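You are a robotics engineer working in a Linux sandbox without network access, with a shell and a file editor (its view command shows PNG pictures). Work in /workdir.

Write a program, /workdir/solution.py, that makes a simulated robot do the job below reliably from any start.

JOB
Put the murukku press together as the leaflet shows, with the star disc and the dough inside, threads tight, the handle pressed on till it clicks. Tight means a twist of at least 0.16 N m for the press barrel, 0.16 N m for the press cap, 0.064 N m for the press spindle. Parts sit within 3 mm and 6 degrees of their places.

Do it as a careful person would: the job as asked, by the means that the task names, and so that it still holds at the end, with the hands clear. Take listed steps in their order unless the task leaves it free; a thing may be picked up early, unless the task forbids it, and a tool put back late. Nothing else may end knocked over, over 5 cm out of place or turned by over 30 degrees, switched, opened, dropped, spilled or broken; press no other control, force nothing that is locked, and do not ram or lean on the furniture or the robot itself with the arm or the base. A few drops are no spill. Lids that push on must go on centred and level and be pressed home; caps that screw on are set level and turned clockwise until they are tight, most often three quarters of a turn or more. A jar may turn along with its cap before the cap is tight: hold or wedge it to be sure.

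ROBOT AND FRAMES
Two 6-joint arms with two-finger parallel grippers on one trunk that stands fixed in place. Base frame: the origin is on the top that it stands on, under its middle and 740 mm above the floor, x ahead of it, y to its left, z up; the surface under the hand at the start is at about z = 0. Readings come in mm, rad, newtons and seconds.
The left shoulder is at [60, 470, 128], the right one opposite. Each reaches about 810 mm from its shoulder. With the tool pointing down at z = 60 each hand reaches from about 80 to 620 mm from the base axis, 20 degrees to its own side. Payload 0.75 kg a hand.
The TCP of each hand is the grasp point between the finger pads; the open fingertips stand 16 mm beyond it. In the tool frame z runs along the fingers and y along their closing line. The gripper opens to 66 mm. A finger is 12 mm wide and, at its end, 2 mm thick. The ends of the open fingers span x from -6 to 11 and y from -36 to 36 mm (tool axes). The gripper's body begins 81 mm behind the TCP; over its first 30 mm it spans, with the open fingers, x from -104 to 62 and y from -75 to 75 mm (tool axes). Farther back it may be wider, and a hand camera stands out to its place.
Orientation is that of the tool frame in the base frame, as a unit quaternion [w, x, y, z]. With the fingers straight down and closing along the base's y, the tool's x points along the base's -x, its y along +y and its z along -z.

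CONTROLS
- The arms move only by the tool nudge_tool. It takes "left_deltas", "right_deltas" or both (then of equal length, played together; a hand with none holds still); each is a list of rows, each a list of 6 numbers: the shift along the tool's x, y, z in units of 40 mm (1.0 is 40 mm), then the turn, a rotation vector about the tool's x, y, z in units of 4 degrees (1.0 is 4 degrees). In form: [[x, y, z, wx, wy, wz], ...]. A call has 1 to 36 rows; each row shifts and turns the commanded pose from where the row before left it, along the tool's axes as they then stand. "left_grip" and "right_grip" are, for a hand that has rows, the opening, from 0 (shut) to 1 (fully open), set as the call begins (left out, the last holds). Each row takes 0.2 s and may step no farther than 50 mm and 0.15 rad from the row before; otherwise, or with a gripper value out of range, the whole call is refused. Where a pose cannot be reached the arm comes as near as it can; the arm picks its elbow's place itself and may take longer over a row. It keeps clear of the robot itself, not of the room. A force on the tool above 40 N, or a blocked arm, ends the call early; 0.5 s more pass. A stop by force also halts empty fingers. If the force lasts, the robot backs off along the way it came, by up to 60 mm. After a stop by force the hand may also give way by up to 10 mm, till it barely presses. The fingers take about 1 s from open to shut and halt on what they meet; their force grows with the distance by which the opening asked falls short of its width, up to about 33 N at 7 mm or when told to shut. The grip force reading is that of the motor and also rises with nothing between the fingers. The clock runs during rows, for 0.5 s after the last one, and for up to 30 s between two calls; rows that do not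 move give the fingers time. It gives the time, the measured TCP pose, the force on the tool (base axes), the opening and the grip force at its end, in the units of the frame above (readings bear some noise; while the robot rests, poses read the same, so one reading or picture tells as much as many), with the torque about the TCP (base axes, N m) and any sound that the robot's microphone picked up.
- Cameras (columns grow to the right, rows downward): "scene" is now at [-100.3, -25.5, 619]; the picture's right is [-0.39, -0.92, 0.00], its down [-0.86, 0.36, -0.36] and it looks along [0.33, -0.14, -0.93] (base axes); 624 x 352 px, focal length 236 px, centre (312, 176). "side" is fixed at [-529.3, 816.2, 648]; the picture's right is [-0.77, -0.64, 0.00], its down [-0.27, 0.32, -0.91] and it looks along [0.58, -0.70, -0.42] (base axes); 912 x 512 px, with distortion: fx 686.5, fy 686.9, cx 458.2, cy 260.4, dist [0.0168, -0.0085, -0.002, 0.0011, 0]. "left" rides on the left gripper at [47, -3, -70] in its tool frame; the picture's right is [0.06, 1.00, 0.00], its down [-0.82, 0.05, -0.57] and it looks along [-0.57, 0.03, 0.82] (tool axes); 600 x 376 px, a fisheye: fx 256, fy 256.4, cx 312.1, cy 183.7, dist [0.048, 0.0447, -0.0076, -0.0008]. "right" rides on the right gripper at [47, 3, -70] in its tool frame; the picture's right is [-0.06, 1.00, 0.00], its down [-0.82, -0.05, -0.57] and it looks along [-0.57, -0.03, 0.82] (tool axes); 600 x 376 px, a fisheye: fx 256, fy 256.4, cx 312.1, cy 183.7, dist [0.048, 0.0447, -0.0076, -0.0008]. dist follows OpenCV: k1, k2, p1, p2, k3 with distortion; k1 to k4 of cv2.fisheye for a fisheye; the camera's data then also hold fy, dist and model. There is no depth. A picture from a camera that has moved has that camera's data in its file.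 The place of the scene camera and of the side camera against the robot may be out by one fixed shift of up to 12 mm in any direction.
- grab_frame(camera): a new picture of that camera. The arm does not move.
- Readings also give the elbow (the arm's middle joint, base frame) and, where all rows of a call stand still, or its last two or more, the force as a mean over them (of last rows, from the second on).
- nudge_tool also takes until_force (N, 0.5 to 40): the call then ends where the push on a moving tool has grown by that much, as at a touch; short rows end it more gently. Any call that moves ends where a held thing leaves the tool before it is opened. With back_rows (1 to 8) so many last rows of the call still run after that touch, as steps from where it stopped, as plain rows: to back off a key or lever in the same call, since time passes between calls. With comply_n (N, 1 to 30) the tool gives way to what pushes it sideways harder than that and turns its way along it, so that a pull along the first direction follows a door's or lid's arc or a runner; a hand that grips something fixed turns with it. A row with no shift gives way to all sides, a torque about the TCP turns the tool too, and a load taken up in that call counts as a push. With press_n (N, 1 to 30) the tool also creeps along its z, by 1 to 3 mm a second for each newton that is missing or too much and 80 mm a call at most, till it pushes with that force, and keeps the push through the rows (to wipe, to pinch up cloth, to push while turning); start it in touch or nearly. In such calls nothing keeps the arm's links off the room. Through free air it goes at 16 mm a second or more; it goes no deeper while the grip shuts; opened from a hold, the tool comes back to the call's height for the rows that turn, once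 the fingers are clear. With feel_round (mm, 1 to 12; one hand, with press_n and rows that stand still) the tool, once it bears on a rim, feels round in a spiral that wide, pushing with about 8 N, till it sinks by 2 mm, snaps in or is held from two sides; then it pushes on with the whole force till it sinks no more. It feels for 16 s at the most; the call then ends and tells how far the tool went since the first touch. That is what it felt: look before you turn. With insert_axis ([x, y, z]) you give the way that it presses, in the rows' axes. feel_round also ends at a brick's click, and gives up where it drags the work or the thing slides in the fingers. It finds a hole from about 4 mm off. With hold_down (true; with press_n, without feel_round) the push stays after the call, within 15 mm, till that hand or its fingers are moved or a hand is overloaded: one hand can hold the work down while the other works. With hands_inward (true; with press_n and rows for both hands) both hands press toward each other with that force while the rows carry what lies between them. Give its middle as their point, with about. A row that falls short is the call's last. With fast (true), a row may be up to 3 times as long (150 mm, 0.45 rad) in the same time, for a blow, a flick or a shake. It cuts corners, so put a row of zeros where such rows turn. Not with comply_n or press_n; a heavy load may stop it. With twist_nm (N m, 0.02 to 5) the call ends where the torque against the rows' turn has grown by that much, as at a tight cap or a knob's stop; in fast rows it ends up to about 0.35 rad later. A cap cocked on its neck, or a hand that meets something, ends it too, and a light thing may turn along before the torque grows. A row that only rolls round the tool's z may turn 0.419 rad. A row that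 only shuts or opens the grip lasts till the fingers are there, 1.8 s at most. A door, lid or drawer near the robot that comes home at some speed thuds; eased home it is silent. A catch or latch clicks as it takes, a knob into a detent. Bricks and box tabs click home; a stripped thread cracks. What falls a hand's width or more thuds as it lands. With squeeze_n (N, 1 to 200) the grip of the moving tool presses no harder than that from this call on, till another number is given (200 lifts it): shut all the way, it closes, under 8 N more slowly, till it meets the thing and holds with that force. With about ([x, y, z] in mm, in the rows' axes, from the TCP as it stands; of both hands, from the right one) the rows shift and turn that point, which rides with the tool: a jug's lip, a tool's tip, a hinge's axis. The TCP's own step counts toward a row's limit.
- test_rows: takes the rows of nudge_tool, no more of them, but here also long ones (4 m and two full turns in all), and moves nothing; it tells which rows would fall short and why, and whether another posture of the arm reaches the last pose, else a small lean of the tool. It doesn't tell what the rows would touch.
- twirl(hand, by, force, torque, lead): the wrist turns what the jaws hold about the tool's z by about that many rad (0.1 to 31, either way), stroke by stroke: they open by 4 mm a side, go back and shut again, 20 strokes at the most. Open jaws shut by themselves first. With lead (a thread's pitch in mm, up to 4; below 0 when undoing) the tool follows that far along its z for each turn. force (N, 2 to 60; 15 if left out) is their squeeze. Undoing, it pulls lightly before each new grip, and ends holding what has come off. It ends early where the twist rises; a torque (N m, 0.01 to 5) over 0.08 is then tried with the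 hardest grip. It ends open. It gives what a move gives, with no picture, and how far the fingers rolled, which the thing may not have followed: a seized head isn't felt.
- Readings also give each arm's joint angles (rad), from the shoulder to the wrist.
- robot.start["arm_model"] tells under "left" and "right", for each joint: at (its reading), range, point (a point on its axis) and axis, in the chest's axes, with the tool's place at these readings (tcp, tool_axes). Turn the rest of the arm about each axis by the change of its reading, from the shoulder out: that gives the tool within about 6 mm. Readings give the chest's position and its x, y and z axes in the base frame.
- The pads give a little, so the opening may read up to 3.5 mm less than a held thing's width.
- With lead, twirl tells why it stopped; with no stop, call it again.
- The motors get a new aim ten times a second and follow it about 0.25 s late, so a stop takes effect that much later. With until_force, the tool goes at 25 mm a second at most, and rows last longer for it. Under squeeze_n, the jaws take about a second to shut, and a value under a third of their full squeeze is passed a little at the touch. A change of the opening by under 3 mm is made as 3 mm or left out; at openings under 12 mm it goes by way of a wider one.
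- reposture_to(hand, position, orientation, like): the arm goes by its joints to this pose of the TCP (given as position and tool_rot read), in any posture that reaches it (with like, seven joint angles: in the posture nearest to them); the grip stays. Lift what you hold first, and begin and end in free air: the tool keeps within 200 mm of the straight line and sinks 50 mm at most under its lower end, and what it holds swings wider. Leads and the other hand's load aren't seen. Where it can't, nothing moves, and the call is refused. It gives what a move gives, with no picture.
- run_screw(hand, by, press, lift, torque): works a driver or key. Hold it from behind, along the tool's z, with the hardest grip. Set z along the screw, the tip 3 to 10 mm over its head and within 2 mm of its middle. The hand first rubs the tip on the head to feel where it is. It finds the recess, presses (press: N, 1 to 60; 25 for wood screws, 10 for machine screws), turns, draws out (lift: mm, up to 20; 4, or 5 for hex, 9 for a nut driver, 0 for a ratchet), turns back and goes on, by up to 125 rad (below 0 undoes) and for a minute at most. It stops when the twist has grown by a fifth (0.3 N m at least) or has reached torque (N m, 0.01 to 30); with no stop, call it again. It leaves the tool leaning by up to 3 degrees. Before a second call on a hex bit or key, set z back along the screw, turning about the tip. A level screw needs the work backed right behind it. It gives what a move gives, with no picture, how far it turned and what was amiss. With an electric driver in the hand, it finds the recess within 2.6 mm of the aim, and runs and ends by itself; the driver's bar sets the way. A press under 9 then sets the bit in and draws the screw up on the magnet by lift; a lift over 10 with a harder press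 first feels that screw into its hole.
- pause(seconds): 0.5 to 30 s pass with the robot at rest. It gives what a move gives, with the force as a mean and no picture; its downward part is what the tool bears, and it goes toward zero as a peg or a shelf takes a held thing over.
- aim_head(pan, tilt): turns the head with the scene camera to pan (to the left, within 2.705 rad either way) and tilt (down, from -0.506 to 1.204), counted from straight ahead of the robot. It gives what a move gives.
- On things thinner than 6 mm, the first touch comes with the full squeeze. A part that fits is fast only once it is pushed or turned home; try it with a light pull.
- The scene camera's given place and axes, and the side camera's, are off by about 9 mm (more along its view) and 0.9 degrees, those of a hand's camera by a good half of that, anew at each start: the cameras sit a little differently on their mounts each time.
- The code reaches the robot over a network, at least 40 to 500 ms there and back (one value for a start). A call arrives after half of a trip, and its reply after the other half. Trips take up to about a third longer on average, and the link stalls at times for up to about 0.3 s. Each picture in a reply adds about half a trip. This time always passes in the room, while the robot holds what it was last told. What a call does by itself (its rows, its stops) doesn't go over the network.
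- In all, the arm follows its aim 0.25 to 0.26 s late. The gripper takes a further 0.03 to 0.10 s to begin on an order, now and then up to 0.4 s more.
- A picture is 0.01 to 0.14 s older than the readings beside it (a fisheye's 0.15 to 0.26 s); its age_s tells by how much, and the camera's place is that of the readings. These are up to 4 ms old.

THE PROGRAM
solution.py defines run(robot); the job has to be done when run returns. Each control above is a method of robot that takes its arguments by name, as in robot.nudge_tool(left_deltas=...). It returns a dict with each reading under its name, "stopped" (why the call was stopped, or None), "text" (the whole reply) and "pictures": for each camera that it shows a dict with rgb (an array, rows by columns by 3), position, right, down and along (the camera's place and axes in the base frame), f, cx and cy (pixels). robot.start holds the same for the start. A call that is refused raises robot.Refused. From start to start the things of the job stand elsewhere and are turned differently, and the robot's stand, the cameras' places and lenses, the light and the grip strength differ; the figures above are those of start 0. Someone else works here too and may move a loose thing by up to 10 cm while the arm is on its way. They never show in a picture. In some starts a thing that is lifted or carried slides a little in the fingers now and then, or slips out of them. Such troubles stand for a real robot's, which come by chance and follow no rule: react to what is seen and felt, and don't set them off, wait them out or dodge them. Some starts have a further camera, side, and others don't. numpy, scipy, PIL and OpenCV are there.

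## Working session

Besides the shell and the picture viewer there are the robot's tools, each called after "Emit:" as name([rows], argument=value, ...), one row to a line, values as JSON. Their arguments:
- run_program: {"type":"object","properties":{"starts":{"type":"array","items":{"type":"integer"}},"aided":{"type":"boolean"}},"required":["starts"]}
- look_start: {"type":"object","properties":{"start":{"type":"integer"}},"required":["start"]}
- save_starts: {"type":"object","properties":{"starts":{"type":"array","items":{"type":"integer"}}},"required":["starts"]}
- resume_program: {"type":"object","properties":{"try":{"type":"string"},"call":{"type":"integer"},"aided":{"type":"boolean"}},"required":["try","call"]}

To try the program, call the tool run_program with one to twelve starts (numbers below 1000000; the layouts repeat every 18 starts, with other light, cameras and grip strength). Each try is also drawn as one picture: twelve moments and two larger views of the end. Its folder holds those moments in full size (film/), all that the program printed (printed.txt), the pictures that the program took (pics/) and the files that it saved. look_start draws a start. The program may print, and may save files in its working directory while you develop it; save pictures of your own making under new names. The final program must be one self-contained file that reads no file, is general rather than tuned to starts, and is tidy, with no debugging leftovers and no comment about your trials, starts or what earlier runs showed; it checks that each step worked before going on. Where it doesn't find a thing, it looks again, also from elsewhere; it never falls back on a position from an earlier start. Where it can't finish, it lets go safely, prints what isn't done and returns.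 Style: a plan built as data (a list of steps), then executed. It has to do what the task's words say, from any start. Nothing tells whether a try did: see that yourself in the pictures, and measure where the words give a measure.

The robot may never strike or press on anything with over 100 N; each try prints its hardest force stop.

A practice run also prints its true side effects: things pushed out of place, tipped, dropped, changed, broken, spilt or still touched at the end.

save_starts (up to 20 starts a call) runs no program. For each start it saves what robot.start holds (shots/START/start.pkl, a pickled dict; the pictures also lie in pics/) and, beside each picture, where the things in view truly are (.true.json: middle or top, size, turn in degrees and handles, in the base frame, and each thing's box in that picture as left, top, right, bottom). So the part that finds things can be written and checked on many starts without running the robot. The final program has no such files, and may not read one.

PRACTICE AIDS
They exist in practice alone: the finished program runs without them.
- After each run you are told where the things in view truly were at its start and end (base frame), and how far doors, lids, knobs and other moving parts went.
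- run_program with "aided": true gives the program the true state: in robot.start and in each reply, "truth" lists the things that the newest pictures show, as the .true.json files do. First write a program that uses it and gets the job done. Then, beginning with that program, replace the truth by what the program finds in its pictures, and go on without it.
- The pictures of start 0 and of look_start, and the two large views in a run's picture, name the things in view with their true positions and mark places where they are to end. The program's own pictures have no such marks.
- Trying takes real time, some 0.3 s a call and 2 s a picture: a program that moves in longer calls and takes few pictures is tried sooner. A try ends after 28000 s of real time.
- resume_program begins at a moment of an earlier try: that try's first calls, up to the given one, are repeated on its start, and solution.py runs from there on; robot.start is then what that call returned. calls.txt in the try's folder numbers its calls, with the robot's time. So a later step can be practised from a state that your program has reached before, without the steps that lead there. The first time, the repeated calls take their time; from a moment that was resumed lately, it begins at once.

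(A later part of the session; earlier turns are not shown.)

Emit:
run_program(starts=[2010,2011,2012])

```text
start 2010: the program ran to its end; ended at 1390 s after 557 calls; force stops 0; side effects: none; picture: runs/086_start2010/film.png
truly, at the start (base frame, mm): press foot ring middle [128.0, -20.0, 12.0], turned -54.0 degrees; star disc middle [7.0, 208.0, 28.0], turned -94.0 degrees; roll of dough middle [167.0, 305.0, 40.0], turned -91.0 degrees; press piston middle [-74.0, -104.0, 16.0], turned -104.0 degrees; press barrel middle [206.0, 176.0, 53.0], turned -78.0 degrees; press cap middle [-3.0, -304.0, 13.0], turned -120.0 degrees; press spindle middle [199.0, -159.0, 63.0], turned -119.0 degrees; press handle middle [143.0, -259.0, 28.0], turned -119.0 degrees; murukku press leaflet middle [416.0, -52.0, 133.0], turned -102.0 degrees; spindle holder middle [162.0, -224.0, 19.0], turned -119.0 degrees; steel saucer middle [167.0, 305.0, 6.0], turned -91.0 degrees; ribbon disc middle [2.0, 125.0, 28.0], turned -94.0 degrees; disc holder middle [7.0, 208.0, 13.0], turned -94.0 degrees; fine-hole disc middle [12.0, 291.0, 28.0], turned -94.0 degrees
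truly, at the end (base frame, mm): press foot ring middle [115.0, -11.0, 12.0], turned -74.0 degrees; star disc middle [115.0, -12.0, 6.0], turned -97.0 degrees; roll of dough middle [115.0, -12.0, 42.0], turned -149.0 degrees; press piston middle [116.0, -11.0, 93.0], turned -141.0 degrees; press barrel middle [115.0, -11.0, 60.0], turned -108.0 degrees; press cap middle [115.0, -11.0, 115.0], turned 12.0 degrees; press spindle middle [115.0, -11.0, 160.0], turned 42.0 degrees; press handle middle [115.0, -11.0, 214.0], turned -74.0 degrees; steel saucer middle [167.0, 305.0, 6.0], turned -91.0 degrees; spindle holder middle [161.0, -226.0, 19.0], turned -119.0 degrees; fine-hole disc middle [12.0, 291.0, 28.0], turned -94.0 degrees; disc holder middle [7.0, 208.0, 13.0], turned -94.0 degrees; ribbon disc middle [2.0, 125.0, 28.0], turned -94.0 degrees; murukku press leaflet middle [416.0, -52.0, 133.0], turned -102.0 degrees
put the piston onto the dough: the piston is not where it was
put the piston onto the dough: the piston slipped out of the right hand
The press is assembled.

start 2011: the program ran to its end; ended at 1048 s after 517 calls; force stops 0; side effects: none; picture: runs/086_start2011/film.png
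truly, at the start (base frame, mm): press foot ring middle [169.0, 73.0, 12.0], turned -102.0 degrees; star disc middle [-21.0, 226.0, 28.0], turned -84.0 degrees; roll of dough middle [246.0, 301.0, 40.0], turned -103.0 degrees; press piston middle [-24.0, -90.0, 16.0], turned -110.0 degrees; press barrel middle [105.0, 241.0, 53.0], turned -105.0 degrees; press cap middle [-21.0, -201.0, 13.0], turned -77.0 degrees; press spindle middle [189.0, -138.0, 63.0], turned -89.0 degrees; press handle middle [191.0, -253.0, 28.0], turned -89.0 degrees; steel saucer middle [246.0, 301.0, 6.0], turned -103.0 degrees; spindle holder middle [190.0, -213.0, 19.0], turned -89.0 degrees; fine-hole disc middle [-29.0, 309.0, 28.0], turned -84.0 degrees; murukku press leaflet middle [411.0, -70.0, 133.0], turned -100.0 degrees; disc holder middle [-21.0, 226.0, 13.0], turned -84.0 degrees
truly, at the end (base frame, mm): press foot ring middle [137.0, 7.0, 12.0], turned -126.0 degrees; star disc middle [137.0, 7.0, 6.0], turned -81.0 degrees; roll of dough middle [137.0, 6.0, 42.0], turned -163.0 degrees; press piston middle [137.0, 8.0, 93.0], turned 131.0 degrees; press barrel middle [137.0, 7.0, 60.0], turned -124.0 degrees; press cap middle [137.0, 7.0, 115.0], turned 56.0 degrees; press spindle middle [137.0, 7.0, 160.0], turned 87.0 degrees; press handle middle [137.0, 7.0, 214.0], turned 54.0 degrees; spindle holder middle [190.0, -215.0, 19.0], turned -89.0 degrees; steel saucer middle [246.0, 301.0, 6.0], turned -103.0 degrees; fine-hole disc middle [-29.0, 309.0, 28.0], turned -84.0 degrees; disc holder middle [-21.0, 226.0, 13.0], turned -84.0 degrees; ribbon disc middle [-13.0, 144.0, 28.0], turned -84.0 degrees; murukku press leaflet middle [411.0, -70.0, 133.0], turned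 -100.0 degrees
The press is assembled.

start 2012: the program ran to its end; ended at 920 s after 456 calls; force stops 0; side effects: none; picture: runs/086_start2012/film.png
truly, at the start (base frame, mm): press foot ring middle [143.0, 78.0, 12.0], turned -75.0 degrees; star disc middle [29.0, 229.0, 28.0], turned -87.0 degrees; roll of dough middle [231.0, 350.0, 40.0], turned -105.0 degrees; press piston middle [20.0, -100.0, 16.0], turned -65.0 degrees; press barrel middle [222.0, 223.0, 53.0], turned -67.0 degrees; press cap middle [31.0, -232.0, 13.0], turned -127.0 degrees; press spindle middle [145.0, -99.0, 63.0], turned -94.0 degrees; press handle middle [136.0, -214.0, 28.0], turned -94.0 degrees; steel saucer middle [231.0, 350.0, 6.0], turned -105.0 degrees; fine-hole disc middle [25.0, 312.0, 28.0], turned -87.0 degrees; disc holder middle [29.0, 229.0, 13.0], turned -87.0 degrees; murukku press leaflet middle [426.0, -81.0, 133.0], turned -107.0 degrees; ribbon disc middle [34.0, 146.0, 28.0], turned -87.0 degrees; spindle holder middle [139.0, -174.0, 19.0], turned -94.0 degrees
truly, at the end (base frame, mm): press foot ring middle [120.0, 4.0, 12.0], turned -82.0 degrees; star disc middle [120.0, 4.0, 6.0], turned -50.0 degrees; roll of dough middle [120.0, 5.0, 42.0], turned -154.0 degrees; press piston middle [120.0, 3.0, 93.0], turned -58.0 degrees; press barrel middle [120.0, 4.0, 60.0], turned -108.0 degrees; press cap middle [120.0, 4.0, 115.0], turned -29.0 degrees; press spindle middle [120.0, 4.0, 160.0], turned 58.0 degrees; press handle middle [120.0, 4.0, 213.0], turned -82.0 degrees; fine-hole disc middle [25.0, 312.0, 28.0], turned -87.0 degrees; spindle holder middle [138.0, -175.0, 19.0], turned -95.0 degrees; steel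 saucer middle [231.0, 350.0, 6.0], turned -105.0 degrees; disc holder middle [29.0, 229.0, 13.0], turned -87.0 degrees; ribbon disc middle [34.0, 146.0, 28.0], turned -87.0 degrees; murukku press leaflet middle [426.0, -81.0, 133.0], turned -107.0 degrees
The press is assembled.
```

View /workdir/runs/086_start2010/film.png

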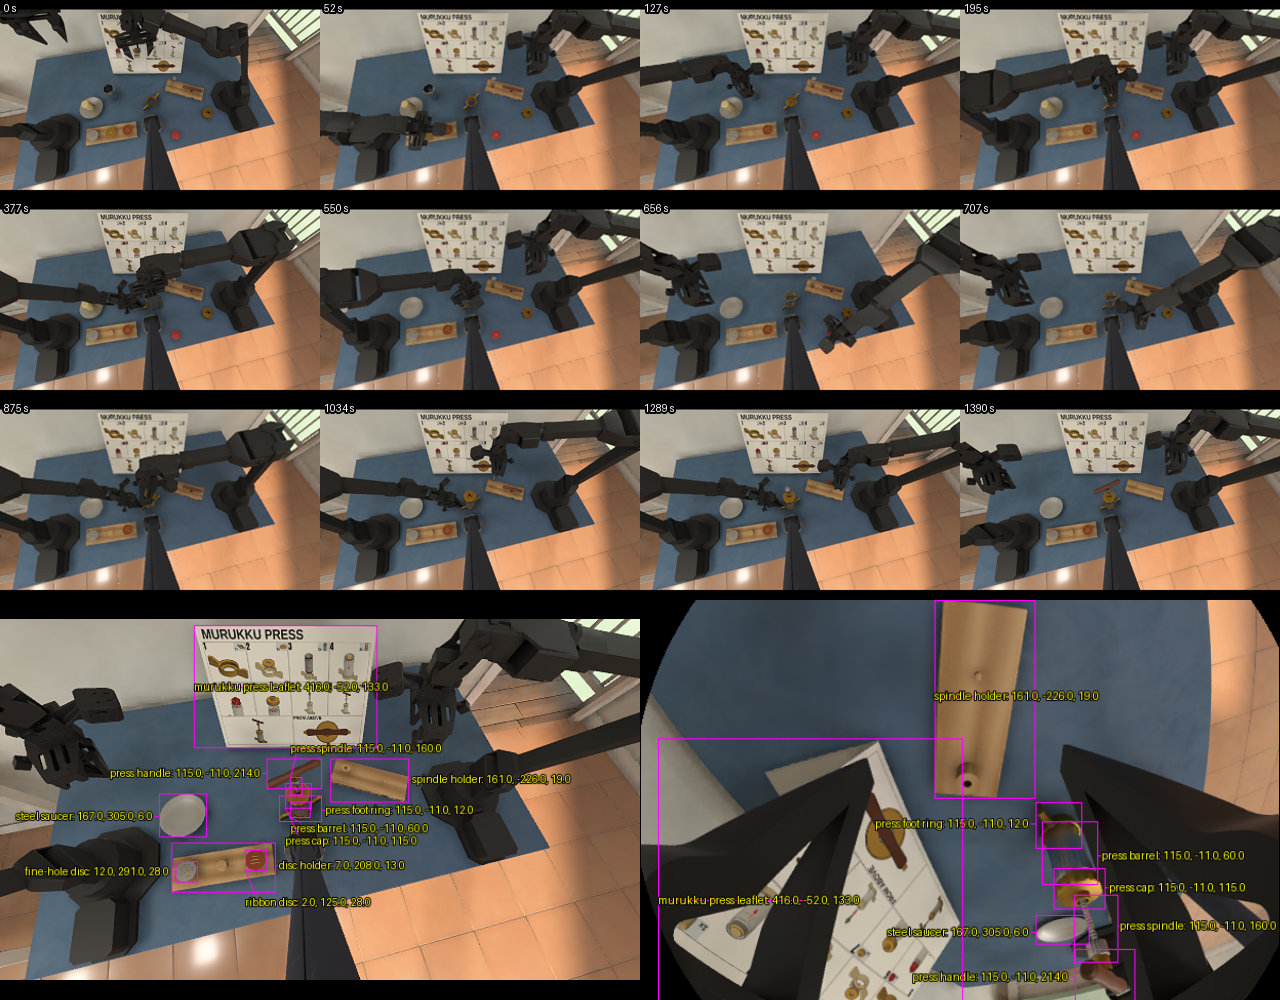

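```bash
cd /workdir && ls runs/086_start2010 && cat runs/086_start2010/printed.txt && head -5 runs/086_start2010/calls.txt && grep -n -i -E "thud|left the|leaves|slip|sound|click|snap|crack" runs/086_start2010/calls.txt | cut -c1-260 | head -20; echo ----; for d in runs/085_start20* runs/086_start20*; do echo "$d: $(cat $d/printed.txt 2>/dev/null | tr '\n' '|')"; done; echo ----; grep -n -i -E "WORK|station|shift_ring|move_ring|def .*ring" solution.py | head -50
```

```text
calls.txt
film
film.png
pics
printed.txt
solution.py
put the piston onto the dough: the piston is not where it was
put the piston onto the dough: the piston slipped out of the right hand
The press is assembled.
1 6.2 s nudge_tool
2 11.3 s nudge_tool
3 11.8 s grab_frame
4 15.8 s nudge_tool
5 21.2 s nudge_tool
----
runs/085_start2000: put the piston onto the dough: no clear way for the right hand to [ 78.  -7. 171.]|set the cap onto the barrel: the cap is not where it was|The press is assembled.|
runs/085_start2001: The press is assembled.|
runs/085_start2002: The press is assembled.|
runs/085_start2003: The press is assembled.|
runs/085_start2005: The press is assembled.|
runs/085_start2006: The press is assembled.|
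runs/085_start2007: put the piston onto the dough: the piston is not where it was|The press is assembled.|
runs/085_start2008: The press is assembled.|
runs/085_start2009: The press is assembled.|
runs/086_start2010: put the piston onto the dough: the piston is not where it was|put the piston onto the dough: the piston slipped out of the right hand|The press is assembled.|
runs/086_start2011: The press is assembled.|
runs/086_start2012: The press is assembled.|
----
25:    """A step did not work out."""
1593:        """Lift the hand by shoulder and wrist, which works even where the arm is stretched."""
1664:def bearings(thing):
1860:        """Free an arm for other work; the other one parks, unless it holds the ring."""
2097:    # Finding room for the work
2100:        """Whether both hands can work on a press at a place, also after the ring has drifted round."""
2110:    def work_place(self):
2111:        """The nearest place at which the ring, as it is held, can be set down and worked on."""
2123:        """Leave the ring where it is if it can be worked on there, else move it no more than needed."""
2128:            self.put_down(self.fetch(ring), self.work_place())
2153:    def bring(self, arm, thing):
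```

View /workdir/runs/086_start2012/film.png

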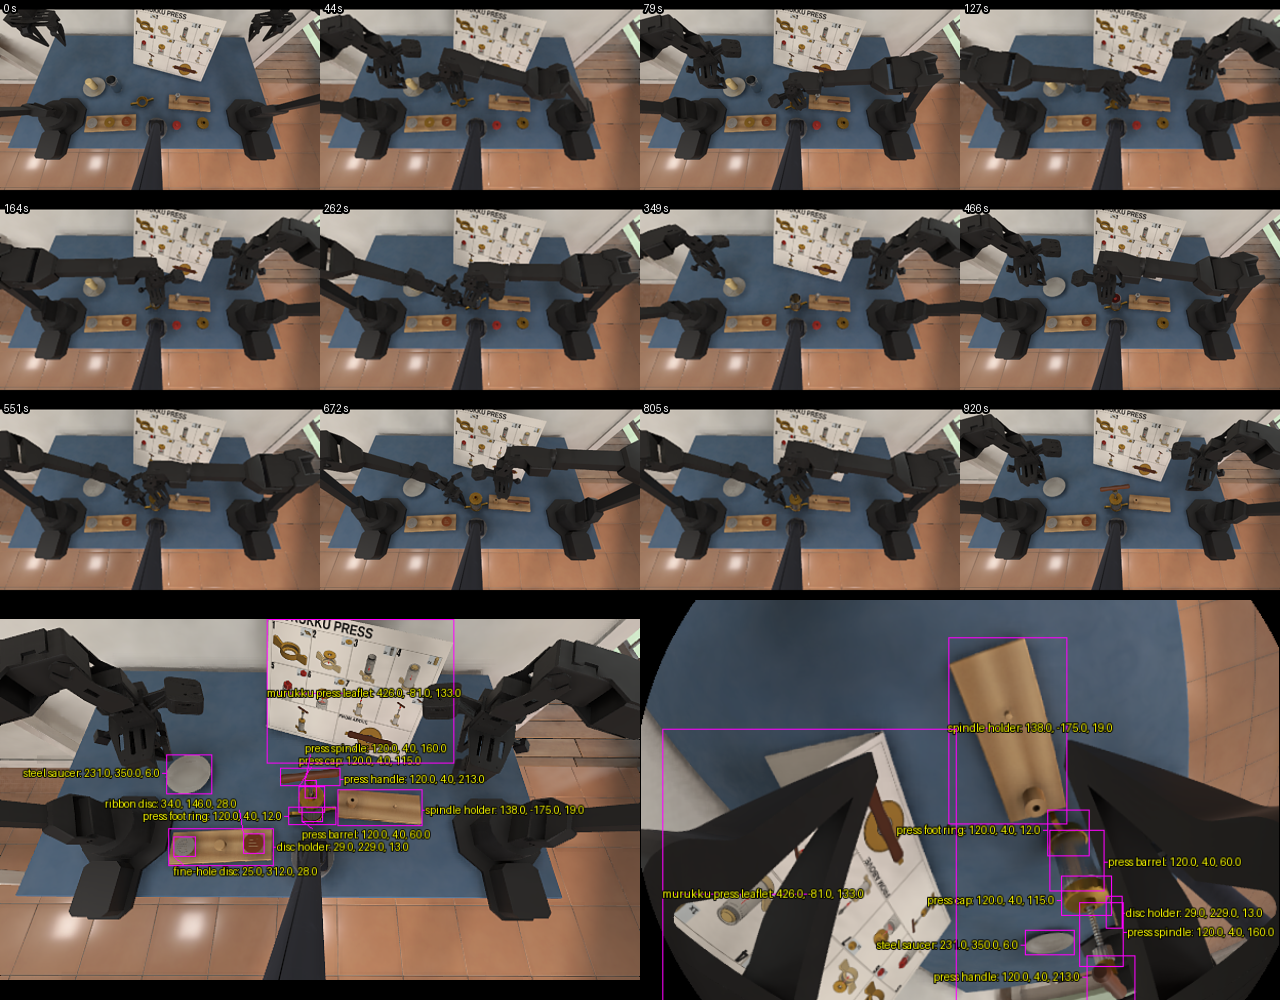

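```bash
cd /workdir && sed -n 2095,2135p solution.py; for s in 2011 2012; do echo "== $s"; ls runs/086_start$s/pics | grep png | head -24 | tr '\n' ' '; echo; done; sed -n 2615,2686p solution.py; cmp solution.py runs/086_start2012/solution.py && echo same
```

```text
                    self.put_down(arm, place, roll=np.pi / 2)

    # Finding room for the work

    def suits(self, place, room, drifts=(-35, -18, 0)):
        """Whether both hands can work on a press at a place, also after the ring has drifted round."""
        for arm, height in ((self.left, 206), (self.right, 256)):
            beyond = place.p + 1.6 * room * unit((place.p - arm.links.points[0]) * (1, 1, 0))
            if arm.posture_over(beyond + height * EZ) is None:
                return False
        around = self.world.standing(self.press + [self.world["barrel"]])
        swept = np.vstack([place.raised(height) @ SWEEP.surface for height in (103, 225)])
        return (all(shape.gap(at.local(swept)) > room for shape, at in around)
                and all(self.wedge_pose(place @ upright((0, 0, 0), turn * DEG), room) for turn in drifts))

    def work_place(self):
        """The nearest place at which the ring, as it is held, can be set down and worked on."""
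        ring = self.ring
        now, around = ring.pose, self.world.standing([ring])
        needs = np.vstack([ring.shape.surface, circle(45, 5), circle(55, 40), ring.own.local(hand_shape(66).surface)])
        steps = sorted(lattice(*[np.arange(-150, 151, 10)] * 2, [0, -15, 15, -30, 30, 45, 60]), key=norm)
        for demands, (dx, dy, turn) in itertools.product(((15,), (8,), (8, [0]), (4, [])), steps):
            place = upright((now.p[0] + dx, now.p[1] + dy, 0), now.yaw + turn * DEG)
            if all(shape.gap(at.local(place @ needs)) > 10 for shape, at in around) and self.suits(place, *demands):
                return place
        raise Failed("no place for the ring that both hands reach")

    def make_room(self):
        """Leave the ring where it is if it can be worked on there, else move it no more than needed."""
        ring = self.ring
        if not self.holder(ring):
            self.find(ring)
        if self.holder(ring) or ring.fallen or not self.suits(ring.pose, 9):
            self.put_down(self.fetch(ring), self.work_place())

    # Putting parts into the press

    def step_aside(self, arm, pose, support):
        """The level step from a pose, in the tool's axes, after which its camera sees the support past the load."""
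        thing = arm.hand.held

== 2011
000_left.png 000_right.png 000_scene.png 000_side.png 004_left.png 009_right.png 010_scene.png 012_right.png 016_left.png 017_scene.png 024_right.png 026_right.png 031_right.png 039_right.png 046_right.png 049_right.png 060_right.png 061_scene.png 068_left.png 070_left.png 072_left.png 075_left.png 080_left.png 081_scene.png 
== 2012
000_left.png 000_right.png 000_scene.png 000_side.png 004_left.png 009_right.png 010_scene.png 012_right.png 016_left.png 017_scene.png 024_right.png 026_right.png 029_right.png 034_right.png 039_right.png 041_right.png 052_right.png 053_scene.png 059_left.png 062_left.png 064_left.png 067_left.png 072_left.png 073_scene.png 
        """Get both hands into free air and see how things stand. Afresh, or if it slid, a held part is put down."""
        for arm in self.arms.values():
            arm.shun_choice()
            if arm.hand.lost_hold:
                self.note_drop(arm)
            elif arm.hand.held in self.turned:
                self.leave(arm)
        self.unwedge()
        for arm in sorted(self.arms.values(), key=lambda arm: bool(arm.hand.held)):
            self.back_off(arm)
        self.look("scene")
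        for arm in self.arms.values():
            if (thing := arm.hand.held) and (afresh or arm.hand.load_slid):
                self.make_way(arm)
                self.put_aside(arm)
                thing.fallen = not arm.hand.held

    def give_up(self):
        """Put down whatever is still held, and take the hands away."""
        for arm in self.arms.values():
                if arm.hand.held:
                    self.make_way(arm)
                    self.put_aside(arm)
                self.park(arm)


# ---------------------------------------------------------------------------------------------
# The plan
# ---------------------------------------------------------------------------------------------

PLAN = [
    ("find the parts", Job.survey),
    ("stand the ring where both hands reach it", Job.make_room),
    ("lay the star disc into the ring", Job.put_in, "disc"),
    ("set the barrel into the ring", Job.set_on, "barrel"),
    ("tighten the barrel", Job.tighten, "barrel"),
    ("put the dough into the barrel", Job.put_in, "dough"),
    ("have the dough stand in the middle", Job.centre_dough),
    ("put the piston onto the dough", Job.put_in, "piston"),
    ("set the cap onto the barrel", Job.set_on, "cap"),
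    ("tighten the cap", Job.tighten, "cap"),
    ("set the spindle into the cap", Job.set_on, "spindle"),
    ("tighten the spindle", Job.tighten, "spindle"),
    ("set the handle onto the spindle", Job.set_on, "handle"),
    ("press the handle on till it clicks", Job.press_home, "handle"),
    ("take the hands away", Job.withdraw),
]
ATTEMPTS = 12


def carry_out(job, title, skill, *arguments):
    """Do one step of the plan, trying again after trouble. Tells if it was done."""
    for attempt in range(1, ATTEMPTS + 1):
        try:
            skill(job, *arguments)
            return True
        except Exception as trouble:
            print(f"{title}: {trouble}")
                job.recover(afresh=attempt % 4 == 0)
    return False


def run(robot):
    job = Job(robot)
    for number, step in enumerate(PLAN):
        if not carry_out(job, *step):
            job.give_up()
            print("Not done:", "; ".join(title for title, *_ in PLAN[number:]))
            return
    print("The press is assembled.")
same
```

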